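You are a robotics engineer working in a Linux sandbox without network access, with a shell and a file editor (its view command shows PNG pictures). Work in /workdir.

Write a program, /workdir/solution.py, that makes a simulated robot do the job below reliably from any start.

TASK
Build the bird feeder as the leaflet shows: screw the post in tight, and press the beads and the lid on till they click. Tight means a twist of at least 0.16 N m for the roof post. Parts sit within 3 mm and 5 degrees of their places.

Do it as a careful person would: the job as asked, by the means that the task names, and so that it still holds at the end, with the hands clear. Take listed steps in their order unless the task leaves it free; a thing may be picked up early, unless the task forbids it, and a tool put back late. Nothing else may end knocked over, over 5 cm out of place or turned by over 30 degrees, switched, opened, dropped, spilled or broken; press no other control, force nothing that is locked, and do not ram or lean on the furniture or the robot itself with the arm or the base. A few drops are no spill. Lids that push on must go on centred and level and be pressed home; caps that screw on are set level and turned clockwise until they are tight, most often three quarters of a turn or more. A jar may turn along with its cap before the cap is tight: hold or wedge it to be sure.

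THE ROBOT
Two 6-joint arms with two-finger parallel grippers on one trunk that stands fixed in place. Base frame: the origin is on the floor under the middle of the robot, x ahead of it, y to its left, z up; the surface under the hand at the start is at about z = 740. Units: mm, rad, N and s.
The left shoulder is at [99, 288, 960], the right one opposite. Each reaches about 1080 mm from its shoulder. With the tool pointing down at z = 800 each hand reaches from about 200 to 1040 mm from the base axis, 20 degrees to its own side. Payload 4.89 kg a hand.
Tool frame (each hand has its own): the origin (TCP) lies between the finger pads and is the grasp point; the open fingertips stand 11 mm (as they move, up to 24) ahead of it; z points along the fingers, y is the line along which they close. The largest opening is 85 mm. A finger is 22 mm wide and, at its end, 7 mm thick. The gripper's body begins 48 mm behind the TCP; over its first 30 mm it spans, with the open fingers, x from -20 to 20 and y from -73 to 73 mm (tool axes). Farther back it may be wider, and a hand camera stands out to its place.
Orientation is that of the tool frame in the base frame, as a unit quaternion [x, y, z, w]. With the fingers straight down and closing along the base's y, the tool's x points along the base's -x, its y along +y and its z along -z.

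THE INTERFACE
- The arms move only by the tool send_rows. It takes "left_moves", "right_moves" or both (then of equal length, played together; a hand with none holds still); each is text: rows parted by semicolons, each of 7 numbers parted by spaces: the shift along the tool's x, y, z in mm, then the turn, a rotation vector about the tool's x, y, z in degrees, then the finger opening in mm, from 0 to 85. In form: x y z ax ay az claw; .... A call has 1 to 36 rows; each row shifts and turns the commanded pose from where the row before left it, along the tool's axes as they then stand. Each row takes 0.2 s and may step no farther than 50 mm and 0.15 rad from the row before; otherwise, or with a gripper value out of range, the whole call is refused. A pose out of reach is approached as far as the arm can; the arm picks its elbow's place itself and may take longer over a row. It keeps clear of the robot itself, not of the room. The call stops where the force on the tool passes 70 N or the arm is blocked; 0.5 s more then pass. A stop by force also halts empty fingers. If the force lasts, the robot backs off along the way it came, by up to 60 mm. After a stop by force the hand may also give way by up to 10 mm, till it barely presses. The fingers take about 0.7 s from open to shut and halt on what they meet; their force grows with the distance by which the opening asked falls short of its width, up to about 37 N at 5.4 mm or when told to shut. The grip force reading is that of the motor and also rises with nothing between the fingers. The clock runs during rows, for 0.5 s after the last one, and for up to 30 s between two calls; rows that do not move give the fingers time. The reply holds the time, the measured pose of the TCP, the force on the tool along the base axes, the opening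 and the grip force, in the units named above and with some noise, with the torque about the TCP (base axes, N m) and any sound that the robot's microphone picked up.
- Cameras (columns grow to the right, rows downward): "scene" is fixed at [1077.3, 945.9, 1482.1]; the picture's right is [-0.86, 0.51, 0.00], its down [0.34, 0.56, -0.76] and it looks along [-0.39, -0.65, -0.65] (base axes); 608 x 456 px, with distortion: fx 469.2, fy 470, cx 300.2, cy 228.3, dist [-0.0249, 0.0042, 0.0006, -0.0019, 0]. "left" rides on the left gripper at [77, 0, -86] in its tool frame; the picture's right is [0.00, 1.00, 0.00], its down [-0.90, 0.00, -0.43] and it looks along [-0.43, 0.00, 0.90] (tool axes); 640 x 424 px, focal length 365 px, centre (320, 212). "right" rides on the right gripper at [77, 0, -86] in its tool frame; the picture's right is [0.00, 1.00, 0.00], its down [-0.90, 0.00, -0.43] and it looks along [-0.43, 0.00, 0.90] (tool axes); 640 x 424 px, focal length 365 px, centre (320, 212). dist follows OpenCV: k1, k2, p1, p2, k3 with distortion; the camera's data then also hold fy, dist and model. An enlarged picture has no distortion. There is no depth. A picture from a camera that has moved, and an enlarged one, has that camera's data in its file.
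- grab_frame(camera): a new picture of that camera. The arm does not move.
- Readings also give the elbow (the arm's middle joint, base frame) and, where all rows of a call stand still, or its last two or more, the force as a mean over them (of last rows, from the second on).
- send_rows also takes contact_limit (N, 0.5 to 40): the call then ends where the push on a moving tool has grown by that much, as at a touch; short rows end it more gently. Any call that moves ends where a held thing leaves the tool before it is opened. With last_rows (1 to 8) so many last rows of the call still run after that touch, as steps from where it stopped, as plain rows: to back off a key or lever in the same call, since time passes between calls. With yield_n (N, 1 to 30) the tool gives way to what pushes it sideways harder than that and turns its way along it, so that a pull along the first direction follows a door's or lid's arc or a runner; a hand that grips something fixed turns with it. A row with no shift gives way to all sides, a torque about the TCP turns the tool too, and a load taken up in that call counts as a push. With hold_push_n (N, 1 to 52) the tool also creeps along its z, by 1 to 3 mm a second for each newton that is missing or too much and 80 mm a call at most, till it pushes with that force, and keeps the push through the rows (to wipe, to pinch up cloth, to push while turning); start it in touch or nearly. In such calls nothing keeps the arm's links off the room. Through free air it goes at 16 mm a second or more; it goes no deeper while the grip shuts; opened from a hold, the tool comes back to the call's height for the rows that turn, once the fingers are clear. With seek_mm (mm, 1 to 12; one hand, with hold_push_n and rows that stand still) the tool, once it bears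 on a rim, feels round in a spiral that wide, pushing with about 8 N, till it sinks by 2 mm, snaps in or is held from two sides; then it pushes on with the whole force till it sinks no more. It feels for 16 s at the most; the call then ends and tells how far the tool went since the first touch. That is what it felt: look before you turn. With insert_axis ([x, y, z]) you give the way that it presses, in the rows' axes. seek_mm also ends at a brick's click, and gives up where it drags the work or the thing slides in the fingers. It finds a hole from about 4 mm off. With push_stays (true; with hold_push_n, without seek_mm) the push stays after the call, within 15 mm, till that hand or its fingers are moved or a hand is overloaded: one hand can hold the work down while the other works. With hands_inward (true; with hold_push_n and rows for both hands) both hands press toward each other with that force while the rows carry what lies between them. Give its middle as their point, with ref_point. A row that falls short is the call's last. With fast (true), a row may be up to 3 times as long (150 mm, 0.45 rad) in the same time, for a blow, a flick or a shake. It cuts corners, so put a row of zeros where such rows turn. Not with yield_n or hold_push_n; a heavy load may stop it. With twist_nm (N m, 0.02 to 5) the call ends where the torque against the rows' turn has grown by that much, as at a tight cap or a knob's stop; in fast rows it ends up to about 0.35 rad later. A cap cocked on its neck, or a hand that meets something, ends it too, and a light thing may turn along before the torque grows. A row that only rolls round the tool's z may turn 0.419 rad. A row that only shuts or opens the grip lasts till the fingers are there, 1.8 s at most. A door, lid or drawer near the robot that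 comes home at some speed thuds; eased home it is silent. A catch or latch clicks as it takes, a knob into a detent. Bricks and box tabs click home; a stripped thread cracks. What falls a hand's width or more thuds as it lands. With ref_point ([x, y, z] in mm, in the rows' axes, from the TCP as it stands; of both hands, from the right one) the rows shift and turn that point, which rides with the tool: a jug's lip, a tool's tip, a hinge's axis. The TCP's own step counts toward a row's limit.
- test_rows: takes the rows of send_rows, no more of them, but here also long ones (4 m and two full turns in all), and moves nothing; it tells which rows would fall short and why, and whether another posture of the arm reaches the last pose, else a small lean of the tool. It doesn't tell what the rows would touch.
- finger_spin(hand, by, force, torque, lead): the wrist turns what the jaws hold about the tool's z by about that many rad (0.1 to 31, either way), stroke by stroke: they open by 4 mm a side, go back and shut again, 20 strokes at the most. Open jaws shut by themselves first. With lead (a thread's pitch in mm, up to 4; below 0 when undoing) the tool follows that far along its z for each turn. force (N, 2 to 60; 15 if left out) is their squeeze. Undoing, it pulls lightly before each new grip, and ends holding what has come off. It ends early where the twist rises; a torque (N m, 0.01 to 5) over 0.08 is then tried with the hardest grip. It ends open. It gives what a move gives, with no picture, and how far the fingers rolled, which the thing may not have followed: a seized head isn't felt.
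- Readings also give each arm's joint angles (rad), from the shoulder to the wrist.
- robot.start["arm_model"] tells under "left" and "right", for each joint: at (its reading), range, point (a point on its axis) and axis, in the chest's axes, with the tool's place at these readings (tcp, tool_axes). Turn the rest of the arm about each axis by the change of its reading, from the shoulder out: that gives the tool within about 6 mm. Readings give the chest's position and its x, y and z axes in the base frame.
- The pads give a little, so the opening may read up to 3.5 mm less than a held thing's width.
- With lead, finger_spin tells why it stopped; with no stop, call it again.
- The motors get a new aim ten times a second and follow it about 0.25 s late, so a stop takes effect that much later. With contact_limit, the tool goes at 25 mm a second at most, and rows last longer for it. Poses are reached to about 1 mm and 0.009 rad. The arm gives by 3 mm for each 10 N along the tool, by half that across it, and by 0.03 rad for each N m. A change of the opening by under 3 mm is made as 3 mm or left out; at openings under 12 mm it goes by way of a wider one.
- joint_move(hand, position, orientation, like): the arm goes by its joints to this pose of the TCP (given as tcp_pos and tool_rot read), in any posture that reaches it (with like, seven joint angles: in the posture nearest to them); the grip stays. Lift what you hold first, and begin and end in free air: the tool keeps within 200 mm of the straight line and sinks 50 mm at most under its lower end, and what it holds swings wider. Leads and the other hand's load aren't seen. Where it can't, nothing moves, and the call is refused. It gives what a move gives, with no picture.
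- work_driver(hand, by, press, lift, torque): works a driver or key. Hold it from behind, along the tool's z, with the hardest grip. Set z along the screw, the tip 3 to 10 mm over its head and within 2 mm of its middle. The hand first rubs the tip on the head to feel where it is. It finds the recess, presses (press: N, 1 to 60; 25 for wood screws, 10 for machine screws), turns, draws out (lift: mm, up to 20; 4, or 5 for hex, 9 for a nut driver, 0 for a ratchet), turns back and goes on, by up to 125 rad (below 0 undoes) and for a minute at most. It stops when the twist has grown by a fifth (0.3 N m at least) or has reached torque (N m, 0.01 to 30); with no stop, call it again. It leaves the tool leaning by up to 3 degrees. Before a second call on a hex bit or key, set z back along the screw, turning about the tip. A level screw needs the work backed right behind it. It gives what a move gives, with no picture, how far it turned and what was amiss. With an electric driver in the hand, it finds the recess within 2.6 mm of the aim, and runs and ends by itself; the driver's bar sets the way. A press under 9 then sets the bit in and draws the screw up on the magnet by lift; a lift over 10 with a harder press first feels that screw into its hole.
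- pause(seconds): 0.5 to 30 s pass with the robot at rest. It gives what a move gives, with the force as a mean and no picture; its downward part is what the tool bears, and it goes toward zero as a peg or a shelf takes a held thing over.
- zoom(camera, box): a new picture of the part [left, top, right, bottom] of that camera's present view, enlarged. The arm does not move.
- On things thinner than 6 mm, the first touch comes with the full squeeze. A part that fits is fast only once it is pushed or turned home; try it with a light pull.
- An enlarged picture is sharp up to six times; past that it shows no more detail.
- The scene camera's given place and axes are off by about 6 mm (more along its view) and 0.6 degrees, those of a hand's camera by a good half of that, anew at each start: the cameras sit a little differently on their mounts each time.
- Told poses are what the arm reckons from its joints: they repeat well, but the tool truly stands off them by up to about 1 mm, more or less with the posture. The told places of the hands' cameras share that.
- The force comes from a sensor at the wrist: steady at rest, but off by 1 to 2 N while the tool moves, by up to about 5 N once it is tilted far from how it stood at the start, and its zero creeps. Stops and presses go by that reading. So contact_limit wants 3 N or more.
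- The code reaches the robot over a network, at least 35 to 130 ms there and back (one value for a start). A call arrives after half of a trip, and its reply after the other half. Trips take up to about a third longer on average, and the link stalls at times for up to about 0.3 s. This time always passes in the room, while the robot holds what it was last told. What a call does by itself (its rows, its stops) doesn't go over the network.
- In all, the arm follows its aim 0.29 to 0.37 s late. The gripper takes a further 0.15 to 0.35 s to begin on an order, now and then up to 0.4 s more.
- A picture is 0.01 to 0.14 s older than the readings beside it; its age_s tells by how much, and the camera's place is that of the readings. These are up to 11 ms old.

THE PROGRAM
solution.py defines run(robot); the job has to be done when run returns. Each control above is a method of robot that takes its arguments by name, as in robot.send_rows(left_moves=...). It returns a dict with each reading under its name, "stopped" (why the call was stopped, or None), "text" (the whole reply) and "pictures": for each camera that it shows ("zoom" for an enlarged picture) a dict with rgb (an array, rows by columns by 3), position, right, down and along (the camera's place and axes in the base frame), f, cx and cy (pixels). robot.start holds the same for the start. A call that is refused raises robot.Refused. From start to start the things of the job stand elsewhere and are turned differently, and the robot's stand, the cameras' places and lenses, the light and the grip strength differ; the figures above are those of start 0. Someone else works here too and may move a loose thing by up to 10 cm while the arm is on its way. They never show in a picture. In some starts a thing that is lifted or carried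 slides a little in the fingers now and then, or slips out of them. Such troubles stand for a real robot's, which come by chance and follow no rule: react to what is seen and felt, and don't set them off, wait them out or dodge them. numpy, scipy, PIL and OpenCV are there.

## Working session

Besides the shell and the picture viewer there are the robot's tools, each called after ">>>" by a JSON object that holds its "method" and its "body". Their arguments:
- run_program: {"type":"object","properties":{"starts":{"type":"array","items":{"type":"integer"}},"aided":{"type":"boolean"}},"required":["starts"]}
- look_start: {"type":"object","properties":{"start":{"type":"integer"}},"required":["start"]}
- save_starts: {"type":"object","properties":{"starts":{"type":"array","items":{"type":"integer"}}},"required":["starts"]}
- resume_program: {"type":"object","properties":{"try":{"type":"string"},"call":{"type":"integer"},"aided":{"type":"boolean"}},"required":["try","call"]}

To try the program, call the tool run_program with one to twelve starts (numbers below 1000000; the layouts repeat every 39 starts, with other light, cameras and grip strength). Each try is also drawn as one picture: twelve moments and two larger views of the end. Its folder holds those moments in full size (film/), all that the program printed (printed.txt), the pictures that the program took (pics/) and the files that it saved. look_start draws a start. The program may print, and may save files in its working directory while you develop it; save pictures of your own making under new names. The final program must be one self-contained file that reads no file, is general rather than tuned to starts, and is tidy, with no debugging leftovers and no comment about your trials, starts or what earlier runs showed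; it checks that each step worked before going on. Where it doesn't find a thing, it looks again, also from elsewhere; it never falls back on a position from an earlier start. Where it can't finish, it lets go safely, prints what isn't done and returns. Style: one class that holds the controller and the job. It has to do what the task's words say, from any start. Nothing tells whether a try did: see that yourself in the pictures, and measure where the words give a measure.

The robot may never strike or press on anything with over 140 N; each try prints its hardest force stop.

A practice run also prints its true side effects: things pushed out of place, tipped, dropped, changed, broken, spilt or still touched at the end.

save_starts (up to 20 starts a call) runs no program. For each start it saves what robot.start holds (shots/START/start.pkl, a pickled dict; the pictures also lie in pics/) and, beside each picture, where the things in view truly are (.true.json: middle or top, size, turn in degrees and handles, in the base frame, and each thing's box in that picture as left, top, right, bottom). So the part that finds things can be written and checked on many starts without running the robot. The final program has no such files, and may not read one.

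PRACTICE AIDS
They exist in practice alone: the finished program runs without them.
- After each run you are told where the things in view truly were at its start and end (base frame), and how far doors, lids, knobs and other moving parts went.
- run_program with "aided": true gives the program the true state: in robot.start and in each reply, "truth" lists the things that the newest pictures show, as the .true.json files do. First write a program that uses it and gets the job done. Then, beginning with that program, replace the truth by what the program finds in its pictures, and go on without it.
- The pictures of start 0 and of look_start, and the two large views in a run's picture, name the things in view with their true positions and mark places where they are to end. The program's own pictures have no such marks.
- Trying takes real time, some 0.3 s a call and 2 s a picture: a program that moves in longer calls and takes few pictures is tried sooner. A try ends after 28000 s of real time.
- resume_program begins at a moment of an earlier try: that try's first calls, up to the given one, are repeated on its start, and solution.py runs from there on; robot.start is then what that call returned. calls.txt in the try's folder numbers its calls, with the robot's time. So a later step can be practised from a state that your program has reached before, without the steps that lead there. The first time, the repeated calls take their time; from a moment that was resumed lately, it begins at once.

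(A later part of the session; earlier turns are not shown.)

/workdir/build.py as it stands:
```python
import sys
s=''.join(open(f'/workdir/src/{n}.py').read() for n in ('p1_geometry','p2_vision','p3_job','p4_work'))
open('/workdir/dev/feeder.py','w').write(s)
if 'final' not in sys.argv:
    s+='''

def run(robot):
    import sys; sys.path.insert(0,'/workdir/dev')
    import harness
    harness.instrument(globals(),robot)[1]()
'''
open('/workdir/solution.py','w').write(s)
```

>>> {"method": "run_program", "body": {"starts": [154,76,96,145,193,183,100,101,102,103,104,107]}}

```text
start 154: the program ran to its end; ended at 1492 s after 530 calls; force stops 0; side effects: none; picture: runs/051_start154/film.png
truly, at the start (base frame, mm): feeder board middle [685.0, -180.0, 780.0], turned -180.0 degrees; seed cup middle [843.0, -78.0, 763.0], turned 146.0 degrees; seed cup middle [894.0, -289.0, 763.0], turned 19.0 degrees; thread spool middle [731.0, -44.0, 754.0], turned -158.0 degrees; thread spool middle [607.0, -37.0, 754.0], turned -151.0 degrees; thread spool middle [403.0, -261.0, 754.0], turned 108.0 degrees; thread spool middle [435.0, -10.0, 754.0], turned -108.0 degrees; long rail middle [531.0, -193.0, 746.0], turned -102.0 degrees; long rail middle [462.0, -206.0, 746.0], turned -94.0 degrees; short rail middle [369.0, -127.0, 746.0], turned 98.0 degrees; short rail middle [354.0, -375.0, 746.0], turned -74.0 degrees; roof post middle [774.0, -310.0, 755.0], turned 41.0 degrees; wooden bead middle [879.0, -163.0, 751.0], turned -25.0 degrees; wooden bead middle [908.0, 1.0, 751.0], turned 9.0 degrees; wooden bead middle [316.0, -106.0, 751.0], turned -138.0 degrees; wooden bead middle [527.0, 5.0, 751.0], turned 161.0 degrees
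truly, at the end (base frame, mm): feeder board middle [686.0, -180.0, 780.0], turned 180.0 degrees; seed cup middle [640.0, -180.0, 774.0], turned 160.0 degrees; seed cup middle [732.0, -181.0, 774.0], turned 163.0 degrees; thread spool middle [771.0, -125.0, 772.0], turned -97.0 degrees; thread spool middle [601.0, -124.0, 772.0], turned 99.0 degrees; thread spool middle [601.0, -235.0, 772.0], turned 173.0 degrees; thread spool middle [770.0, -236.0, 772.0], turned -36.0 degrees; long rail middle [686.0, -235.0, 792.0], turned 180.0 degrees; long rail middle [686.0, -125.0, 792.0], turned 180.0 degrees; short rail middle [600.0, -180.0, 804.0], turned 90.0 degrees; short rail middle [771.0, -181.0, 804.0], turned 90.0 degrees; roof post middle [686.0, -180.0, 826.0], turned -176.0 degrees; wooden bead middle [771.0, -125.0, 821.0], turned 50.0 degrees; wooden bead middle [770.0, -235.0, 821.0], turned 69.0 degrees; wooden bead middle [600.0, -235.0, 821.0], turned 94.0 degrees; wooden bead middle [601.0, -125.0, 821.0], turned -140.0 degrees
The bird feeder is built.

start 76: the program ran to its end; ended at 1050 s after 398 calls; force stops 0; side effects: none; picture: runs/051_start76/film.png
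truly, at the start (base frame, mm): feeder board middle [685.0, -180.0, 780.0], turned -180.0 degrees; seed cup middle [843.0, -78.0, 763.0], turned 146.0 degrees; seed cup middle [894.0, -289.0, 763.0], turned 19.0 degrees; thread spool middle [731.0, -44.0, 754.0], turned -158.0 degrees; thread spool middle [607.0, -37.0, 754.0], turned -151.0 degrees; thread spool middle [403.0, -261.0, 754.0], turned 108.0 degrees; thread spool middle [435.0, -10.0, 754.0], turned -108.0 degrees; long rail middle [531.0, -193.0, 746.0], turned -102.0 degrees; long rail middle [462.0, -206.0, 746.0], turned -94.0 degrees; short rail middle [369.0, -127.0, 746.0], turned 98.0 degrees; short rail middle [354.0, -375.0, 746.0], turned -74.0 degrees; roof post middle [774.0, -310.0, 755.0], turned 41.0 degrees; wooden bead middle [879.0, -163.0, 751.0], turned -25.0 degrees; wooden bead middle [908.0, 1.0, 751.0], turned 9.0 degrees; wooden bead middle [316.0, -106.0, 751.0], turned -138.0 degrees; wooden bead middle [527.0, 5.0, 751.0], turned 161.0 degrees
truly, at the end (base frame, mm): feeder board middle [685.0, -180.0, 780.0], turned 180.0 degrees; seed cup middle [639.0, -180.0, 774.0], turned 160.0 degrees; seed cup middle [732.0, -180.0, 774.0], turned 165.0 degrees; thread spool middle [771.0, -125.0, 772.0], turned -97.0 degrees; thread spool middle [600.0, -125.0, 772.0], turned 118.0 degrees; thread spool middle [601.0, -235.0, 772.0], turned 173.0 degrees; thread spool middle [770.0, -235.0, 772.0], turned 147.0 degrees; long rail middle [684.0, -236.0, 792.0], turned 180.0 degrees; long rail middle [686.0, -125.0, 792.0], turned 180.0 degrees; short rail middle [600.0, -180.0, 804.0], turned 90.0 degrees; short rail middle [771.0, -181.0, 804.0], turned 90.0 degrees;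 roof post middle [685.0, -180.0, 826.0], turned 179.0 degrees; wooden bead middle [771.0, -126.0, 821.0], turned 50.0 degrees; wooden bead middle [770.0, -236.0, 821.0], turned 82.0 degrees; wooden bead middle [600.0, -235.0, 821.0], turned -76.0 degrees; wooden bead middle [601.0, -125.0, 821.0], turned -140.0 degrees
The bird feeder is built.

start 96: the program ran to its end; ended at 1050 s after 387 calls; force stops 0; side effects: none; picture: runs/051_start96/film.png
truly, at the start (base frame, mm): feeder board middle [645.0, 201.0, 780.0], turned -38.0 degrees; seed cup middle [833.0, 525.0, 763.0], turned -133.0 degrees; seed cup middle [932.0, 613.0, 763.0], turned 58.0 degrees; thread spool middle [578.0, -172.0, 754.0], turned -93.0 degrees; thread spool middle [533.0, -90.0, 754.0], turned 127.0 degrees; thread spool middle [415.0, 49.0, 754.0], turned -41.0 degrees; thread spool middle [285.0, 85.0, 754.0], turned -38.0 degrees; long rail middle [556.0, 93.0, 746.0], turned -46.0 degrees; long rail middle [398.0, 177.0, 746.0], turned 37.0 degrees; short rail middle [798.0, 133.0, 746.0], turned 43.0 degrees; short rail middle [493.0, 33.0, 746.0], turned -40.0 degrees; roof post middle [748.0, 372.0, 754.0], turned 146.0 degrees; wooden bead middle [697.0, 424.0, 751.0], turned -121.0 degrees; wooden bead middle [633.0, 400.0, 751.0], turned 26.0 degrees; wooden bead middle [474.0, 122.0, 751.0], turned 128.0 degrees; wooden bead middle [652.0, 476.0, 751.0], turned 138.0 degrees
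truly, at the end (base frame, mm): feeder board middle [645.0, 201.0, 780.0], turned -38.0 degrees; seed cup middle [609.0, 230.0, 774.0], turned -154.0 degrees; seed cup middle [683.0, 174.0, 774.0], turned 155.0 degrees; thread spool middle [747.0, 194.0, 772.0], turned -21.0 degrees; thread spool middle [680.0, 106.0, 772.0], turned -121.0 degrees; thread spool middle [544.0, 209.0, 772.0], turned -45.0 degrees; thread spool middle [612.0, 297.0, 772.0], turned -106.0 degrees; long rail middle [612.0, 157.0, 792.0], turned -38.0 degrees; long rail middle [680.0, 245.0, 792.0], turned -38.0 degrees; short rail middle [713.0, 150.0, 804.0], turned 53.0 degrees; short rail middle [578.0, 253.0, 804.0], turned 53.0 degrees; roof post middle [645.0, 201.0, 826.0], turned 156.0 degrees; wooden bead middle [746.0, 193.0, 821.0], turned -83.0 degrees; wooden bead middle [611.0, 297.0, 821.0], turned 64.0 degrees; wooden bead middle [544.0, 209.0, 821.0], turned -164.0 degrees; wooden bead middle [679.0, 106.0, 821.0], turned -170.0 degrees
The bird feeder is built.

start 145: the program ran to its end; ended at 1575 s after 543 calls; force stops 0; side effects: none; picture: runs/051_start145/film.png
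truly, at the start (base frame, mm): feeder board middle [670.0, -182.0, 780.0], turned -179.0 degrees; seed cup middle [937.0, 6.0, 763.0], turned 10.0 degrees; seed cup middle [1022.0, 27.0, 763.0], turned 143.0 degrees; thread spool middle [770.0, -31.0, 754.0], turned 83.0 degrees; thread spool middle [709.0, -21.0, 754.0], turned -50.0 degrees; thread spool middle [637.0, -70.0, 754.0], turned 122.0 degrees; thread spool middle [498.0, 15.0, 754.0], turned 51.0 degrees; long rail middle [508.0, -188.0, 746.0], turned -90.0 degrees; long rail middle [430.0, -195.0, 746.0], turned -98.0 degrees; short rail middle [467.0, -35.0, 746.0], turned 178.0 degrees; short rail middle [323.0, -69.0, 746.0], turned 69.0 degrees; roof post middle [826.0, -145.0, 754.0], turned -9.0 degrees; wooden bead middle [819.0, -277.0, 751.0], turned -111.0 degrees; wooden bead middle [911.0, -67.0, 751.0], turned 6.0 degrees; wooden bead middle [642.0, 42.0, 751.0], turned -76.0 degrees; wooden bead middle [636.0, -293.0, 751.0], turned 31.0 degrees
truly, at the end (base frame, mm): feeder board middle [669.0, -183.0, 780.0], turned -178.0 degrees; seed cup middle [623.0, -185.0, 774.0], turned 11.0 degrees; seed cup middle [715.0, -181.0, 774.0], turned -82.0 degrees; thread spool middle [756.0, -237.0, 772.0], turned -4.0 degrees; thread spool middle [753.0, -126.0, 772.0], turned 9.0 degrees; thread spool middle [583.0, -131.0, 772.0], turned 9.0 degrees; thread spool middle [585.0, -241.0, 772.0], turned 68.0 degrees; long rail middle [671.0, -239.0, 792.0], turned -178.0 degrees; long rail middle [668.0, -128.0, 792.0], turned -179.0 degrees; short rail middle [585.0, -186.0, 804.0], turned -89.0 degrees; short rail middle [754.0, -181.0, 804.0], turned 91.0 degrees; roof post middle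 [669.0, -183.0, 826.0], turned -9.0 degrees; wooden bead middle [756.0, -236.0, 821.0], turned -34.0 degrees; wooden bead middle [753.0, -126.0, 821.0], turned 72.0 degrees; wooden bead middle [583.0, -131.0, 821.0], turned -17.0 degrees; wooden bead middle [586.0, -241.0, 821.0], turned -159.0 degrees
The bird feeder is built.

start 193: the program ran to its end; ended at 1332 s after 462 calls; force stops 0; side effects: none; picture: runs/051_start193/film.png
truly, at the start (base frame, mm): feeder board middle [685.0, -180.0, 780.0], turned -180.0 degrees; seed cup middle [843.0, -78.0, 763.0], turned 146.0 degrees; seed cup middle [894.0, -289.0, 763.0], turned 19.0 degrees; thread spool middle [731.0, -44.0, 754.0], turned -158.0 degrees; thread spool middle [607.0, -37.0, 754.0], turned -151.0 degrees; thread spool middle [403.0, -261.0, 754.0], turned 108.0 degrees; thread spool middle [435.0, -10.0, 754.0], turned -108.0 degrees; long rail middle [531.0, -193.0, 746.0], turned -102.0 degrees; long rail middle [462.0, -206.0, 746.0], turned -94.0 degrees; short rail middle [369.0, -127.0, 746.0], turned 98.0 degrees; short rail middle [354.0, -375.0, 746.0], turned -74.0 degrees; roof post middle [774.0, -310.0, 755.0], turned 41.0 degrees; wooden bead middle [879.0, -163.0, 751.0], turned -25.0 degrees; wooden bead middle [908.0, 1.0, 751.0], turned 9.0 degrees; wooden bead middle [316.0, -106.0, 751.0], turned -138.0 degrees; wooden bead middle [527.0, 5.0, 751.0], turned 161.0 degrees
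truly, at the end (base frame, mm): feeder board middle [688.0, -178.0, 780.0], turned 177.0 degrees; seed cup middle [642.0, -175.0, 774.0], turned 157.0 degrees; seed cup middle [734.0, -180.0, 774.0], turned -149.0 degrees; thread spool middle [776.0, -128.0, 772.0], turned -101.0 degrees; thread spool middle [606.0, -118.0, 772.0], turned 115.0 degrees; thread spool middle [600.0, -228.0, 772.0], turned 171.0 degrees; thread spool middle [770.0, -238.0, 772.0], turned -21.0 degrees; long rail middle [684.0, -232.0, 792.0], turned 177.0 degrees; long rail middle [690.0, -123.0, 792.0], turned 177.0 degrees; short rail middle [604.0, -173.0, 804.0], turned 87.0 degrees; short rail middle [773.0, -183.0, 804.0], turned 87.0 degrees; roof post middle [688.0, -178.0, 826.0], turned 161.0 degrees; wooden bead middle [776.0, -128.0, 821.0], turned 47.0 degrees; wooden bead middle [770.0, -238.0, 821.0], turned 79.0 degrees; wooden bead middle [600.0, -228.0, 821.0], turned -79.0 degrees; wooden bead middle [606.0, -118.0, 821.0], turned -145.0 degrees
The bird feeder is built.

start 183: the program ran to its end; ended at 1288 s after 518 calls; force stops 0; side effects: none; picture: runs/051_start183/film.png
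truly, at the start (base frame, mm): feeder board middle [896.0, -130.0, 780.0], turned -92.0 degrees; seed cup middle [761.0, 120.0, 763.0], turned -91.0 degrees; seed cup middle [660.0, -106.0, 763.0], turned -139.0 degrees; thread spool middle [858.0, 20.0, 754.0], turned 136.0 degrees; thread spool middle [777.0, -27.0, 754.0], turned -180.0 degrees; thread spool middle [724.0, -326.0, 754.0], turned -155.0 degrees; thread spool middle [756.0, -206.0, 754.0], turned -169.0 degrees; long rail middle [861.0, -287.0, 746.0], turned 7.0 degrees; long rail middle [899.0, -343.0, 746.0], turned 2.0 degrees; short rail middle [847.0, -407.0, 746.0], turned 172.0 degrees; short rail middle [1089.0, -443.0, 746.0], turned -152.0 degrees; roof post middle [661.0, 58.0, 752.0], turned 81.0 degrees; wooden bead middle [780.0, 276.0, 751.0], turned 109.0 degrees; wooden bead middle [1020.0, -226.0, 751.0], turned -179.0 degrees; wooden bead middle [926.0, 59.0, 751.0], turned 68.0 degrees; wooden bead middle [820.0, -468.0, 751.0], turned 170.0 degrees
truly, at the end (base frame, mm): feeder board middle [896.0, -128.0, 780.0], turned -94.0 degrees; seed cup middle [900.0, -82.0, 774.0], turned 175.0 degrees; seed cup middle [894.0, -174.0, 774.0], turned -97.0 degrees; thread spool middle [847.0, -40.0, 772.0], turned 33.0 degrees; thread spool middle [946.0, -216.0, 772.0], turned 138.0 degrees; thread spool middle [957.0, -46.0, 772.0], turned -130.0 degrees; thread spool middle [837.0, -209.0, 772.0], turned -142.0 degrees; long rail middle [842.0, -125.0, 792.0], turned 87.0 degrees; long rail middle [952.0, -131.0, 792.0], turned 86.0 degrees; short rail middle [890.0, -213.0, 804.0], turned 177.0 degrees; short rail middle [901.0, -43.0, 804.0], turned 176.0 degrees; roof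 post middle [896.0, -128.0, 826.0], turned 90.0 degrees; wooden bead middle [957.0, -47.0, 821.0], turned 61.0 degrees; wooden bead middle [847.0, -40.0, 821.0], turned -166.0 degrees; wooden bead middle [836.0, -209.0, 821.0], turned 51.0 degrees; pot lid middle [896.0, -128.0, 907.0], turned 177.0 degrees
The bird feeder is built.

start 100: the program ran to its end; ended at 988 s after 394 calls; force stops 0; side effects: none; picture: runs/051_start100/film.png
truly, at the start (base frame, mm): feeder board middle [624.0, 286.0, 780.0], turned -146.0 degrees; seed cup middle [675.0, 473.0, 763.0], turned -1.0 degrees; seed cup middle [816.0, 603.0, 763.0], turned -87.0 degrees; thread spool middle [409.0, 37.0, 754.0], turned -140.0 degrees; thread spool middle [381.0, 191.0, 754.0], turned -72.0 degrees; thread spool middle [297.0, 105.0, 754.0], turned 72.0 degrees; thread spool middle [359.0, 126.0, 754.0], turned 168.0 degrees; long rail middle [534.0, 110.0, 746.0], turned -41.0 degrees; long rail middle [501.0, 81.0, 746.0], turned -45.0 degrees; short rail middle [518.0, -25.0, 746.0], turned -32.0 degrees; short rail middle [459.0, -69.0, 746.0], turned -30.0 degrees; roof post middle [501.0, 381.0, 807.0], turned -39.0 degrees; wooden bead middle [713.0, 147.0, 751.0], turned 99.0 degrees; wooden bead middle [437.0, 308.0, 751.0], turned 119.0 degrees; wooden bead middle [602.0, 452.0, 751.0], turned 101.0 degrees; wooden bead middle [808.0, 267.0, 751.0], turned 165.0 degrees
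truly, at the end (base frame, mm): feeder board middle [624.0, 286.0, 780.0], turned -146.0 degrees; seed cup middle [587.0, 260.0, 774.0], turned -12.0 degrees; thread spool middle [523.0, 285.0, 772.0], turned -84.0 degrees; thread spool middle [584.0, 193.0, 772.0], turned 111.0 degrees; long rail middle [656.0, 241.0, 792.0], turned 34.0 degrees; long rail middle [594.0, 333.0, 792.0], turned 34.0 degrees; short rail middle [554.0, 240.0, 804.0], turned -56.0 degrees; roof post middle [624.0, 286.0, 826.0], turned -43.0 degrees; wooden bead middle [584.0, 193.0, 821.0], turned 56.0 degrees; wooden bead middle [523.0, 285.0, 821.0], turned 62.0 degrees; pot lid middle [624.0, 286.0, 907.0], turned -57.0 degrees
The bird feeder is built.

start 101: the program ran to its end; ended at 1023 s after 378 calls; force stops 0; side effects: none; picture: runs/051_start101/film.png
truly, at the start (base frame, mm): feeder board middle [682.0, 145.0, 780.0], turned -135.0 degrees; seed cup middle [752.0, 450.0, 763.0], turned -28.0 degrees; seed cup middle [801.0, 542.0, 763.0], turned 141.0 degrees; thread spool middle [465.0, -185.0, 754.0], turned -52.0 degrees; thread spool middle [536.0, 269.0, 754.0], turned 146.0 degrees; thread spool middle [296.0, -20.0, 754.0], turned 4.0 degrees; thread spool middle [400.0, -29.0, 754.0], turned 47.0 degrees; long rail middle [566.0, 33.0, 746.0], turned 136.0 degrees; long rail middle [548.0, -32.0, 746.0], turned -45.0 degrees; short rail middle [566.0, 171.0, 746.0], turned 46.0 degrees; short rail middle [549.0, -185.0, 746.0], turned -152.0 degrees; roof post middle [645.0, 416.0, 752.0], turned 43.0 degrees; wooden bead middle [707.0, 359.0, 751.0], turned -59.0 degrees; wooden bead middle [508.0, 220.0, 751.0], turned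 170.0 degrees; wooden bead middle [795.0, 86.0, 751.0], turned 82.0 degrees; wooden bead middle [829.0, 142.0, 751.0], turned 135.0 degrees
truly, at the end (base frame, mm): feeder board middle [684.0, 143.0, 780.0], turned -135.0 degrees; seed cup middle [651.0, 111.0, 774.0], turned 140.0 degrees; thread spool middle [584.0, 122.0, 772.0], turned 132.0 degrees; thread spool middle [705.0, 242.0, 772.0], turned -26.0 degrees; thread spool middle [662.0, 45.0, 772.0], turned 32.0 degrees; long rail middle [644.0, 182.0, 792.0], turned -135.0 degrees; long rail middle [722.0, 104.0, 792.0], turned 45.0 degrees; short rail middle [624.0, 83.0, 804.0], turned -45.0 degrees; short rail middle [744.0, 204.0, 804.0], turned 135.0 degrees; roof post middle [684.0, 143.0, 826.0], turned 137.0 degrees; wooden bead middle [663.0, 45.0, 821.0], turned -105.0 degrees; wooden bead middle [585.0, 122.0, 821.0], turned 139.0 degrees; wooden bead middle [705.0, 242.0, 821.0], turned 119.0 degrees; pot lid middle [684.0, 143.0, 907.0], turned -55.0 degrees
The bird feeder is built.

start 102: the program ran to its end; ended at 1041 s after 388 calls; force stops 0; side effects: none; picture: runs/051_start102/film.png
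truly, at the start (base frame, mm): feeder board middle [735.0, 264.0, 780.0], turned -137.0 degrees; seed cup middle [721.0, 437.0, 763.0], turned -121.0 degrees; seed cup middle [762.0, 525.0, 763.0], turned 28.0 degrees; thread spool middle [711.0, 77.0, 754.0], turned 110.0 degrees; thread spool middle [673.0, 367.0, 754.0], turned -26.0 degrees; thread spool middle [410.0, 58.0, 754.0], turned -169.0 degrees; thread spool middle [372.0, 113.0, 754.0], turned -26.0 degrees; long rail middle [596.0, 130.0, 746.0], turned -45.0 degrees; long rail middle [435.0, 125.0, 746.0], turned -49.0 degrees; short rail middle [651.0, -55.0, 746.0], turned 123.0 degrees; short rail middle [582.0, -107.0, 746.0], turned -66.0 degrees; roof post middle [597.0, 373.0, 754.0], turned -37.0 degrees; wooden bead middle [506.0, 276.0, 751.0], turned -100.0 degrees; wooden bead middle [892.0, 613.0, 751.0], turned -116.0 degrees; wooden bead middle [558.0, 236.0, 751.0], turned -72.0 degrees; wooden bead middle [465.0, 205.0, 751.0], turned 113.0 degrees
truly, at the end (base frame, mm): feeder board middle [735.0, 265.0, 780.0], turned -137.0 degrees; seed cup middle [701.0, 234.0, 774.0], turned -53.0 degrees; seed cup middle [770.0, 296.0, 774.0], turned -94.0 degrees; thread spool middle [635.0, 248.0, 772.0], turned -30.0 degrees; thread spool middle [761.0, 364.0, 772.0], turned 144.0 degrees; thread spool middle [834.0, 282.0, 772.0], turned -29.0 degrees; long rail middle [698.0, 306.0, 792.0], turned 43.0 degrees; long rail middle [773.0, 225.0, 792.0], turned 43.0 degrees; short rail middle [672.0, 208.0, 804.0], turned 132.0 degrees; short rail middle [797.0, 323.0, 804.0], turned -48.0 degrees; roof post middle [735.0, 265.0, 826.0], turned 166.0 degrees; wooden bead middle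 [710.0, 167.0, 821.0], turned -149.0 degrees; wooden bead middle [835.0, 282.0, 821.0], turned -178.0 degrees; wooden bead middle [635.0, 248.0, 821.0], turned -121.0 degrees; wooden bead middle [761.0, 363.0, 821.0], turned 81.0 degrees; pot lid middle [735.0, 265.0, 907.0], turned -125.0 degrees
The bird feeder is built.

start 103: the program ran to its end; ended at 1016 s after 388 calls; force stops 0; side effects: none; picture: runs/051_start103/film.png
truly, at the start (base frame, mm): feeder board middle [682.0, 216.0, 780.0], turned -135.0 degrees; seed cup middle [878.0, 226.0, 763.0], turned -70.0 degrees; seed cup middle [651.0, 381.0, 763.0], turned 176.0 degrees; thread spool middle [605.0, 306.0, 754.0], turned -61.0 degrees; thread spool middle [549.0, 333.0, 754.0], turned -28.0 degrees; thread spool middle [495.0, 184.0, 754.0], turned -131.0 degrees; thread spool middle [436.0, 4.0, 754.0], turned 133.0 degrees; long rail middle [567.0, 67.0, 746.0], turned -43.0 degrees; long rail middle [496.0, 73.0, 746.0], turned 131.0 degrees; short rail middle [529.0, -58.0, 746.0], turned -54.0 degrees; short rail middle [555.0, -155.0, 746.0], turned -43.0 degrees; roof post middle [761.0, 472.0, 754.0], turned 64.0 degrees; wooden bead middle [825.0, 554.0, 751.0], turned 59.0 degrees; wooden bead middle [324.0, 159.0, 751.0], turned -111.0 degrees; wooden bead middle [460.0, 221.0, 751.0], turned -72.0 degrees; wooden bead middle [365.0, 134.0, 751.0], turned 133.0 degrees
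truly, at the end (base frame, mm): feeder board middle [683.0, 219.0, 780.0], turned -136.0 degrees; seed cup middle [717.0, 250.0, 774.0], turned -176.0 degrees; seed cup middle [651.0, 187.0, 774.0], turned 176.0 degrees; thread spool middle [584.0, 199.0, 772.0], turned -62.0 degrees; thread spool middle [706.0, 318.0, 772.0], turned -97.0 degrees; thread spool middle [783.0, 239.0, 772.0], turned 126.0 degrees; long rail middle [722.0, 179.0, 792.0], turned 44.0 degrees; long rail middle [645.0, 259.0, 792.0], turned -136.0 degrees; short rail middle [623.0, 160.0, 804.0], turned -46.0 degrees; short rail middle [744.0, 279.0, 804.0], turned -45.0 degrees; roof post middle [683.0, 219.0, 826.0], turned 166.0 degrees; wooden bead middle [706.0, 318.0, 821.0], turned -1.0 degrees; wooden bead middle [783.0, 239.0, 821.0], turned -124.0 degrees; wooden bead middle [584.0, 199.0, 821.0], turned -104.0 degrees; wooden bead middle [661.0, 120.0, 821.0], turned 115.0 degrees; pot lid middle [683.0, 219.0, 908.0], turned 116.0 degrees
The bird feeder is built.

start 104: the program ran to its end; ended at 1043 s after 389 calls; force stops 0; side effects: none; picture: runs/051_start104/film.png
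truly, at the start (base frame, mm): feeder board middle [719.0, 187.0, 780.0], turned 45.0 degrees; seed cup middle [558.0, 202.0, 763.0], turned -134.0 degrees; seed cup middle [908.0, 500.0, 763.0], turned -127.0 degrees; thread spool middle [590.0, 110.0, 754.0], turned -62.0 degrees; thread spool middle [628.0, 63.0, 754.0], turned 41.0 degrees; thread spool middle [407.0, 84.0, 754.0], turned -18.0 degrees; thread spool middle [421.0, -31.0, 754.0], turned 28.0 degrees; long rail middle [532.0, 65.0, 746.0], turned -48.0 degrees; long rail middle [540.0, -66.0, 746.0], turned 142.0 degrees; short rail middle [836.0, 98.0, 746.0], turned 51.0 degrees; short rail middle [524.0, -155.0, 746.0], turned 113.0 degrees; roof post middle [758.0, 414.0, 754.0], turned 179.0 degrees; wooden bead middle [642.0, 320.0, 751.0], turned -20.0 degrees; wooden bead middle [486.0, 218.0, 751.0], turned -166.0 degrees; wooden bead middle [302.0, 16.0, 751.0], turned 157.0 degrees; wooden bead middle [367.0, -52.0, 751.0], turned 36.0 degrees
truly, at the end (base frame, mm): feeder board middle [719.0, 187.0, 780.0], turned 46.0 degrees; seed cup middle [688.0, 154.0, 774.0], turned -104.0 degrees; seed cup middle [752.0, 220.0, 774.0], turned 110.0 degrees; thread spool middle [620.0, 166.0, 772.0], turned -107.0 degrees; thread spool middle [699.0, 88.0, 772.0], turned -2.0 degrees; thread spool middle [739.0, 286.0, 772.0], turned -60.0 degrees; thread spool middle [817.0, 210.0, 772.0], turned 14.0 degrees; long rail middle [680.0, 227.0, 792.0], turned 46.0 degrees; long rail middle [759.0, 149.0, 792.0], turned -134.0 degrees; short rail middle [778.0, 249.0, 804.0], turned -45.0 degrees; short rail middle [659.0, 126.0, 804.0], turned 136.0 degrees; roof post middle [719.0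, 187.0, 826.0], turned 150.0 degrees; wooden bead middle [739.0, 287.0, 821.0], turned -64.0 degrees; wooden bead middle [620.0, 165.0, 821.0], turned 164.0 degrees; wooden bead middle [818.0, 210.0, 821.0], turned 156.0 degrees; pot lid middle [719.0, 187.0, 908.0], turned 44.0 degrees
The bird feeder is built.

start 107: the program ran to its end; ended at 993 s after 378 calls; force stops 0; side effects: none; picture: runs/051_start107/film.png
truly, at the start (base frame, mm): feeder board middle [676.0, 137.0, 780.0], turned -143.0 degrees; seed cup middle [729.0, 438.0, 763.0], turned 27.0 degrees; seed cup middle [676.0, 359.0, 763.0], turned -41.0 degrees; thread spool middle [399.0, 145.0, 754.0], turned 22.0 degrees; thread spool middle [517.0, -186.0, 754.0], turned 43.0 degrees; thread spool middle [464.0, 129.0, 754.0], turned 128.0 degrees; thread spool middle [332.0, 65.0, 754.0], turned 13.0 degrees; long rail middle [596.0, 6.0, 746.0], turned -44.0 degrees; long rail middle [551.0, -18.0, 746.0], turned -38.0 degrees; short rail middle [517.0, -75.0, 746.0], turned -30.0 degrees; short rail middle [392.0, -74.0, 746.0], turned 104.0 degrees; roof post middle [928.0, 536.0, 754.0], turned -1.0 degrees; wooden bead middle [706.0, -10.0, 751.0], turned 179.0 degrees; wooden bead middle [624.0, 307.0, 751.0], turned -14.0 degrees; wooden bead middle [778.0, 48.0, 751.0], turned 79.0 degrees; wooden bead middle [840.0, 192.0, 751.0], turned 26.0 degrees
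truly, at the end (base frame, mm): feeder board middle [676.0, 137.0, 780.0], turned -143.0 degrees; seed cup middle [713.0, 165.0, 774.0], turned -101.0 degrees; seed cup middle [639.0, 109.0, 774.0], turned -35.0 degrees; thread spool middle [641.0, 42.0, 772.0], turned -31.0 degrees; thread spool middle [777.0, 144.0, 772.0], turned 49.0 degrees; thread spool middle [574.0, 129.0, 772.0], turned 121.0 degrees; thread spool middle [710.0, 233.0, 772.0], turned -41.0 degrees; long rail middle [709.0, 93.0, 792.0], turned 37.0 degrees; long rail middle [643.0, 181.0, 792.0], turned 37.0 degrees; short rail middle [607.0, 86.0, 804.0], turned -53.0 degrees; short rail middle [743.0, 189.0, 804.0], turned 127.0 degrees; roof post middle [676.0, 137.0, 826.0], turned 147.0 degrees; wooden bead middle [641.0, 42.0, 821.0], turned 155.0 degrees; wooden bead middle [575.0, 130.0, 821.0], turned -68.0 degrees; wooden bead middle [777.0, 144.0, 821.0], turned 42.0 degrees; wooden bead middle [711.0, 232.0, 821.0], turned -40.0 degrees
The bird feeder is built.
```

```bash
cd /workdir; python3 dev/summ.py 051 | cut -c1-1100; grep -l "leant\|blocked" runs/051*/log.txt
```

```text
051_start100 END cpu 118 | screw#113 T0.29 True | The bird feeder is built.
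051_start101 END cpu 135 | rearr post#29; screw#108 T0.28 True | The bird feeder is built.
051_start102 END cpu 125 | rearr post#33; screw#111 T0.24 True | The bird feeder is built.
051_start103 END cpu 126 | rearr post#29; screw#107 T0.26 True | The bird feeder is built.
051_start104 END cpu 137 | rearr post#27; screw#102 T0.26 True; seek cup#135[2.2,4.4,-4.8] #135 l t419 n2 {'hold_push_n': 10, 'seek | The bird feeder is built.
051_start107 END cpu 128 | rearr post#31; screw#108 T0.28 True | The bird feeder is built.
051_start145 END cpu 295 | rearr post#27; fetch=None post#27; fetch=None post#27; DROP post#32; fetch=False post#34; rearr post#42; fetch=None post#42; fetch=None post#42; rearr post#66; measure_hold=False post#75; rearr post#93; fetch=None post#93; fetch=None post#93; rearr post#112; screw#196 T0.26 True; fetch=None cup#213; fetch=None cup#219; rearr cup#219; fetch=None cup#219; DROP spool#314; take_aim=False spool#314; set_on=None spool#314; DROP lid#514; take_aim=False lid#514; set_on=None lid#514 | The bird feeder is built.
051_start154 END cpu 239 | rearr post#33; fetch=None post#33; fetch=None post#33; DROP post#38; fetch=False post#40; rearr post#48; fetch=None post#48; fetch=None post#48; rearr post#71; screw#152 T0.26 True; DROP bead#397; take_aim=False bead#397; set_on=None bead#397; rearr bead#405; fetch=None bead#405; fetch=None bead#405; rearr bead#427; fetch=False bead#430; rearr bead#438; DROP bead#444; set_down=False bead#444; rearr bead#452; seek lid#517[-2.5,-0.5,-8.6] | The bird feeder is built.
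051_start183 END cpu 132 | rearr post#23; fetch=None post#23; screw#213 T0.32 True; fetch=False spool#265; fetch=None lid#467; fetch=None lid#473; rearr lid#473; fetch=None lid#473 | The bird feeder is built.
051_start193 END cpu 211 | rearr post#33; fetch=None post#33; fetch=None post#33; set_down=False post#42; set_down=False post#42; rearr post#53; DROP post#82; take_aim=False post#82; set_on=None post#82; seek post#102[-0.6,0.3,-1.3] #102 r t352 n2 {'hold_push_n': 10, 'seek; screw#162 T0.32 True | The bird feeder is built.
051_start76 END cpu 121 | rearr post#33; fetch=None post#33; fetch=None post#33; rearr post#47; screw#128 T0.28 True | The bird feeder is built.
051_start96 END cpu 138 | rearr post#25; screw#107 T0.24 True; take_aim=False bead#326; set_on=None bead#326 | The bird feeder is built.
```

```bash
cd /workdir; f() { awk -v a="#$2 " -v b="#$3 " 'index($0,a){p=1} p{print} index($0,b)&&p{exit}' runs/$1/log.txt | grep -v "search\|park\|plan\|can_seat" | cut -c1-${4:-170}; }; f 051_start193 33 56 200; echo; f 051_start96 320 334 200
```

```text
  #33 grab_frame
 <calibrate True [-1.84, -0.29, 1.43, 0.17, 0.09, -0.39, -0.06]board<684.0 -179.6 740.0 y0.1 t0.0> (7.0s)
<get_bearings None  
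   T board<684.0 -179.6 740.0 y0.1 t0.0> 1.13
   T bead<914.1 3.0 740.0 y0.0 t0.0> 1.91
   T bead<526.6 9.0 740.0 y0.0 t0.0> 1.66
   T spool<431.5 -5.2 740.0 y0.0 t0.0> 2.18
   T spool<604.3 -35.6 740.0 y0.0 t0.0> 1.52
   T post<719.9 -266.2 756.4 y-40.6 t91.3> 1.29
   T cup<898.1 -291.5 740.0 y0.0 t0.0> 2.57
   T long rail<458.4 -202.7 740.0 y85.7 t0.0> 1.44
   T long rail<526.8 -191.2 740.0 y78.0 t0.0> 1.30
   T lid<1045.1 -206.1 740.0 y0.0 t0.0> 2.62
   T bead<877.3 -162.9 740.0 y0.0 t0.0> 1.85
   T cup<847.2 -77.7 740.0 y0.0 t0.0> 1.90
   T spool<729.7 -41.3 740.0 y0.0 t0.0> 2.23
   T leaflet<642.2 -364.5 740.0 y-90.0 t0.0> 0.16
   T short rail<352.2 -374.1 740.0 y-254.1 t0.0> 2.62
   T spool<401.0 -260.4 740.0 y0.0 t0.0> 2.34
   T short rail<366.3 -124.9 740.0 y-262.8 t0.0> 2.19
   T bead<313.5 -103.1 740.0 y0.0 t0.0> 2.13 (26.2s)
>do_step post
 >mount_part post<719.9 -266.2 756.4 y-40.6 t91.3>
 <mount_part None #33 (0.0s)
 >make_way post<719.9 -266.2 756.4 y-40.6 t91.3>
  >rearrange post<719.9 -266.2 756.4 y-40.6 t91.3>
   >fetch right post<719.9 -266.2 756.4 y-40.6 t91.3> f [12]
   <fetch None #33 (0.0s)
   >fetch left post<719.9 -266.2 756.4 y-40.6 t91.3> f [12]
   <fetch None #33 (0.0s)
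   >fetch right post<719.9 -266.2 756.4 y-40.6 t91.3> f [30]
    #34 r t116 n28  p[792.0, -328.0, 823.8] F[0.7, -1.3, 0.6] T0.02 o38.1 
    #35 grab_frame
    #36 r t120 n12 {'contact_limit': 6} p[793.1, -326.1, 767.8] F[0.6, -1.4, 1.0] T0.03 o38.1 
    #37 r t122 n1  p[793.1, -326.1, 767.9] F[0.6, -0.9, 1.6] T0.03 o27.8 
    #38 r t123 n3  p[793.3, -326.0, 808.0] F[0.9, -1.1, -0.4] T0.01 o27.8 
   <fetch True #38 (0.9s)
   >set_down [4]
    #39 r t131 n36  p[432.6, -132.0, 831.6] F[0.0, -1.5, 0.1] T0.05 o27.8 
    #40 r t136 n21  p[508.4, -44.2, 806.5] F[-0.3, -1.5, 0.4] T0.06 o27.8 
    >measure_hold
     #41 grab_frame
    <measure_hold True post d[0.82, -0.71, 1.9] rot[-0.1, -0.9, -0.3] (0.5s)
    #42 grab_frame
   <set_down False #42 (1.7s)
  <rearrange False #42 (8.2s)
 <make_way False #42 (8.3s)
 >put_away
  >set_down [8]
  <set_down False #42 (0.0s)
  #43 r t142 n18 {'contact_limit': 4.0} p[508.6, -44.3, 768.0] F[-0.1, -0.9, 0.8] T0.04 o27.8 stopped in row 12 (right hand): the force on the tool changed by as much as was asked; the commanded pose 
  #44 r t143 n1  p[508.6, -44.3, 767.9] F[0.1, -0.9, 0.3] T0.02 o38.1 
  >lose_held
   >forget post<414.9 -45.2 754.3 y0.4 t90.3>
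  <lose_held None #44 (0.0s)
  #45 r t145 n4  p[508.6, -45.0, 822.8] F[0.5, -0.8, -0.4] T0.01 o38.1 
 <put_away None #45 (1.2s)
  >overlook [414.9, -45.22, 740.0] 0 480
   #46 r t149 n18  p[309.9, -157.2, 1081.8] F[0.5, -0.1, -0.1] T0.05 o84.7 
   #47 grab_frame
   >add post <414.5 -41.3 756.4 y-0.2 t91.3> 1.28 view
 >examine post [482.01, -41.52, 754.92] post<414.5 -41.3 756.4 y-0.2 t91.3>
  #48 r t154 n14  p[449.0, -70.9, 888.9] F[0.1, -0.2, 0.9] T0.06 o84.7 
  #49 zoom
  #50 r t159 n20  p[521.3, -62.2, 889.5] F[-0.1, -0.7, 0.0] T-0.01 o84.7 
  #51 zoom
  #52 r t167 n36  p[465.1, -0.1, 889.5] F[0.4, -1.3, 1.1] T0.0 o84.7 
  #53 zoom
 <examine True #53 post [483, -41, 755] t91 (13.9s)
 >mount_part post<415.5 -40.5 756.1 y-0.2 t90.9>
 <mount_part None #53 (0.0s)
 >make_way post<415.5 -40.5 756.1 y-0.2 t90.9>
  >rearrange post<415.5 -40.5 756.1 y-0.2 t90.9>
   >fetch right post<415.5 -40.5 756.1 y-0.2 t90.9> f [12]
    #54 r t188 n19  p[523.8, -41.2, 821.0] F[0.1, -1.7, -0.4] T-0.16 o38.5 
    #55 grab_frame
    #56 r t193 n12 {'contact_limit': 6} p[525.5, -41.2, 766.1] F[0.3, -0.5, -0.8] T-0.06 o38.5 

   #320 l t857 n14  p[652.2, 474.6, 821.9] F[0.3, -0.4, 0.2] T-0.03 o31.9 
   #321 grab_frame
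   #322 l t861 n11 {'contact_limit': 6} p[650.9, 475.0, 766.8] F[0.2, -0.4, 1.1] T-0.02 o31.9 
   #323 l t863 n1  p[650.9, 475.0, 766.8] F[-0.1, -0.8, 1.4] T-0.01 o21.7 
   #324 l t864 n3  p[651.0, 475.3, 805.9] F[-0.5, -0.6, -0.3] T-0.03 o21.7 
  <fetch True #324 (1.5s)
  >set_on bead<650.7 475.4 740.0 y15.0 t0.0>
   >take_aim <-85.0 55.0 70.0 y-90.0 t0.0> 22.00
    #325 l t873 n36  p[791.7, 140.3, 825.7] F[0.5, 0.0, 0.3] T-0.02 o16.4 
    #326 l t880 n33  p[678.5, 106.2, 858.7] F[-0.1, 0.3, -0.1] T-0.02 o16.4 
   <take_aim False board<644.7 201.9 740.0 y-217.8 t0.0> (1.0s)
  <set_on None #326 (1.0s)
 <mount_part False #326 (2.5s)
 >put_away
  >set_down [8]
   #327 l t892 n36  p[688.9, 20.2, 805.9] F[1.0, -0.4, 0.4] T-0.02 o16.4 
   #328 l t897 n21  p[592.1, 36.0, 806.4] F[0.6, -0.1, 0.6] T-0.03 o16.4 
   #329 grab_frame
   #330 l t899 n5  p[592.0, 36.0, 806.4] F[0.5, -0.8, 0.1] T-0.02 o16.4 
   #331 l t907 n36 {'contact_limit': 3} p[592.1, 35.6, 770.8] F[-0.3, -1.3, -0.3] T-0.02 o16.4 
   #332 l t909 n20 {'contact_limit': 3} p[592.1, 35.4, 763.2] F[0.2, -0.7, 1.9] T-0.01 o16.4 stopped in row 10 (left hand): the force on the tool changed by as much as was asked; the commanded pose no
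   #333 l t910 n1  p[592.1, 35.3, 763.4] F[-0.2, -0.7, 1.7] T-0.01 o31.6 
   #334 l t912 n5  p[591.8, 35.5, 838.2] F[0.5, -0.8, 0.0] T-0.04 o31.6 
```

```bash
cd /workdir; f() { awk -v a="#$2 " -v b="#$3 " 'index($0,a){p=1} p{print} index($0,b)&&p{exit}' runs/$1/log.txt | grep -v "search\|park\|plan\|can_seat\|zoom\|grab" | cut -c1-${4:-170}; }; f 051_start145 66 94 150; echo; f 051_start154 427 433 170
```

```text
 <examine True #66 post [854, -124, 755] t91 (13.9s)
 >mount_part post<888.2 -182.0 756.1 y-239.5 t90.9>
 <mount_part None #66 (0.0s)
 >make_way post<888.2 -182.0 756.1 y-239.5 t90.9>
  >rearrange post<888.2 -182.0 756.1 y-239.5 t90.9>
   >fetch right post<888.2 -182.0 756.1 y-239.5 t90.9> f [12]
    #67 r t228 n36  p[801.4, 35.1, 889.2] F[-0.2, -0.4, 0.4] T-0.01 o38.1 
    #68 r t234 n27  p[832.5, -87.7, 820.7] F[-1.0, 0.7, 2.3] T0.08 o38.1 
    #70 r t238 n11 {'contact_limit': 6} p[833.3, -88.5, 765.9] F[-0.5, -0.3, 2.6] T0.08 o38.1 
    #71 r t240 n1  p[833.3, -88.5, 765.9] F[-0.5, 0.0, 2.5] T0.06 o26.7 
    #72 r t241 n3  p[833.0, -88.3, 806.0] F[-0.6, 0.1, 0.8] T0.07 o26.7 
   <fetch True #72 (2.1s)
   >set_down [8]
    #73 r t249 n36  p[847.3, -158.4, 871.8] F[-0.7, 1.0, -0.3] T-0.07 o27.3 
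    #74 r t252 n15  p[842.1, -185.7, 888.3] F[-1.2, 0.2, -0.1] T-0.04 o27.3 
    >measure_hold
    <measure_hold False post d[0.0, 0.0, 0.0] rot[0.0, 0.0, 0.0] (0.5s)
    #77 r t256 n5  p[841.9, -185.4, 888.6] F[-2.0, 0.4, 0.7] T-0.04 o27.3 
    #78 r t257 n5  p[842.9, -184.4, 888.4] F[-1.6, 0.5, 0.9] T-0.05 o27.3 
    #79 r t259 n5  p[841.7, -185.2, 888.6] F[-2.1, 0.0, 0.2] T-0.01 o27.3 
    #80 r t261 n5  p[841.8, -185.1, 888.8] F[-2.1, 0.3, -0.2] T-0.03 o27.3 
    #81 r t268 n36 {'contact_limit': 3} p[842.3, -184.7, 852.6] F[-1.0, 0.0, 0.5] T0.01 o27.3 
    #82 r t272 n20 {'contact_limit': 3} p[841.9, -184.7, 839.6] F[-1.4, -0.6, 1.7] T0.05 o27.3 stopped in row 17 (right hand): the force on the tool c
    #83 r t274 n1  p[841.9, -184.7, 839.5] F[-1.4, -0.7, 0.7] T0.07 o38.3 
    #84 r t275 n4  p[842.3, -184.5, 914.1] F[-1.0, 0.8, -0.3] T-0.09 o38.1 
    >forget post<853.5 -185.0 740.0 y0.0 t0.0>
   <set_down True #85 (2.8s)
  <rearrange True #85 (5.9s)
 <make_way True #85 (5.9s)
  >overlook [853.51, -184.99, 740.0] 0 480
   #86 r t280 n15  p[707.3, -229.5, 1083.1] F[-0.1, 0.9, 0.2] T-0.02 o85.3 
   >add post <904.0 -189.5 756.4 y-178.7 t91.3> 1.36 view
 >examine post [836.55, -191.08, 754.92] post<904.0 -189.5 756.4 y-178.7 t91.3>
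  #88 r t285 n12  p[794.1, -203.9, 889.5] F[0.0, 0.8, 1.5] T-0.02 o85.3 
  #90 r t290 n21  p[863.0, -226.8, 889.5] F[0.5, 0.3, 0.0] T0.01 o85.3 
  #92 r t298 n36  p[839.4, -146.9, 889.3] F[0.3, 0.1, 1.1] T0.0 o85.3 
 <examine True #93 post [836, -192, 760] t86 (14.3s)
 >mount_part post<902.9 -188.8 756.0 y-177.5 t86.2>
 <mount_part None #93 (0.0s)
 >make_way post<902.9 -188.8 756.0 y-177.5 t86.2>
  >rearrange post<902.9 -188.8 756.0 y-177.5 t86.2>
   >fetch right post<902.9 -188.8 756.0 y-177.5 t86.2> f [12]
   <fetch None #93 (0.0s)
   >fetch left post<902.9 -188.8 756.0 y-177.5 t86.2> f [12]
   <fetch None #93 (0.0s)
   >fetch right post<902.9 -188.8 756.0 y-177.5 t86.2> f [30]
    #94 r t322 n20  p[807.4, -193.4, 830.0] F[0.0, 1.1, 0.7] T0.0 o38.1 

 <examine True #427 bead [488, -242, 751] t91 (9.0s)
 >mount_part bead<493.8 -251.4 751.2 y-240.2 t90.8>
 <mount_part None #427 (0.0s)
 >make_way bead<493.8 -251.4 751.2 y-240.2 t90.8>
  >rearrange bead<493.8 -251.4 751.2 y-240.2 t90.8>
   >fetch right bead<493.8 -251.4 751.2 y-240.2 t90.8> f [6]
    #428 r t1197 n36  p[420.4, -102.4, 839.4] F[-0.2, 0.3, -0.1] T-0.01 o32.0 
    #429 r t1202 n23  p[480.1, -226.5, 820.8] F[0.5, 0.9, -2.0] T0.03 o32.0 
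    >forget bead<493.8 -251.4 751.2 y-240.2 t90.8>
    >forget bead<493.8 -251.4 751.2 y-240.2 t90.8>
   <fetch False #430 (2.2s)
  <rearrange False #430 (3.8s)
 <make_way False #430 (3.8s)
 >put_away
 <put_away None #430 (0.0s)
  >overlook [493.79, -251.35, 740.0] 0 480
   #431 r t1210 n32  p[352.1, -307.3, 1082.7] F[0.0, 0.5, 0.1] T-0.02 o85.2 
   >add bead <400.8 -201.4 740.0 y0.0 t0.0> 1.22 view
 >examine bead [400.84, -201.38, 751.0] bead<400.8 -201.4 740.0 y0.0 t0.0>
  #433 r t1215 n14  p[391.0, -207.5, 839.0] F[-0.1, 0.5, 1.3] T-0.01 o85.2 
```

```bash
cd /workdir && ls && ls dev && diff -rq src tmp/src_051; python3 build.py final && wc -l solution.py && awk 'length>100{print FILENAME": "FNR}' solution.py; python3 -m pyflakes solution.py 2>&1 | head
```

```text
build.py
dev
dump.py
mont.py
pics
runs
shots
solution.py
src
start0
tmp
__pycache__
at.py
base0.py
data.py
drops.py
dropstat.py
e1.py
e2.py
e3.py
e4.py
e5.py
e6.py
e7.py
e8.py
ed.py
extract.py
feeder.py
fit0.py
harness.py
hook_drop.py
hook_drops22.py
hook_wedge.py
kin.py
lg.sh
m_board.py
m_lathe.py
m_leaf.py
m_lid.py
m_prof.py
mkresume.py
mkresume2.py
pic.py
rec.sh
replay.py
show.py
summ.py
t_14.py
t_154.py
t_27.py
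t_27b.py
t_36.py
t_bead.py
t_bead2.py
t_bf.py
t_board.py
t_close.py
t_clue.py
t_col.py
t_cup.py
t_det.py
t_drops.py
t_far.py
t_final.py
t_fold.py
t_gap.py
t_geo.py
t_held.py
t_held2.py
t_hold.py
t_holdall.py
t_hp.py
t_hs.py
t_ident.py
t_ident_show.py
t_inpl.py
t_left.py
t_lf.py
t_look.py
t_ly.py
t_miss.py
t_mont.py
t_n.py
t_ov.py
t_prof.py
t_pull.py
t_routes.py
t_seats.py
t_seq.py
t_slips.py
t_swing.py
t_wall.py
t_wall2.py
t_wall3.py
t_wedge.py
t_wedge2.py
t_x.py
x7.npy
2105 solution.py
python3.13: No module named pyflakes
```

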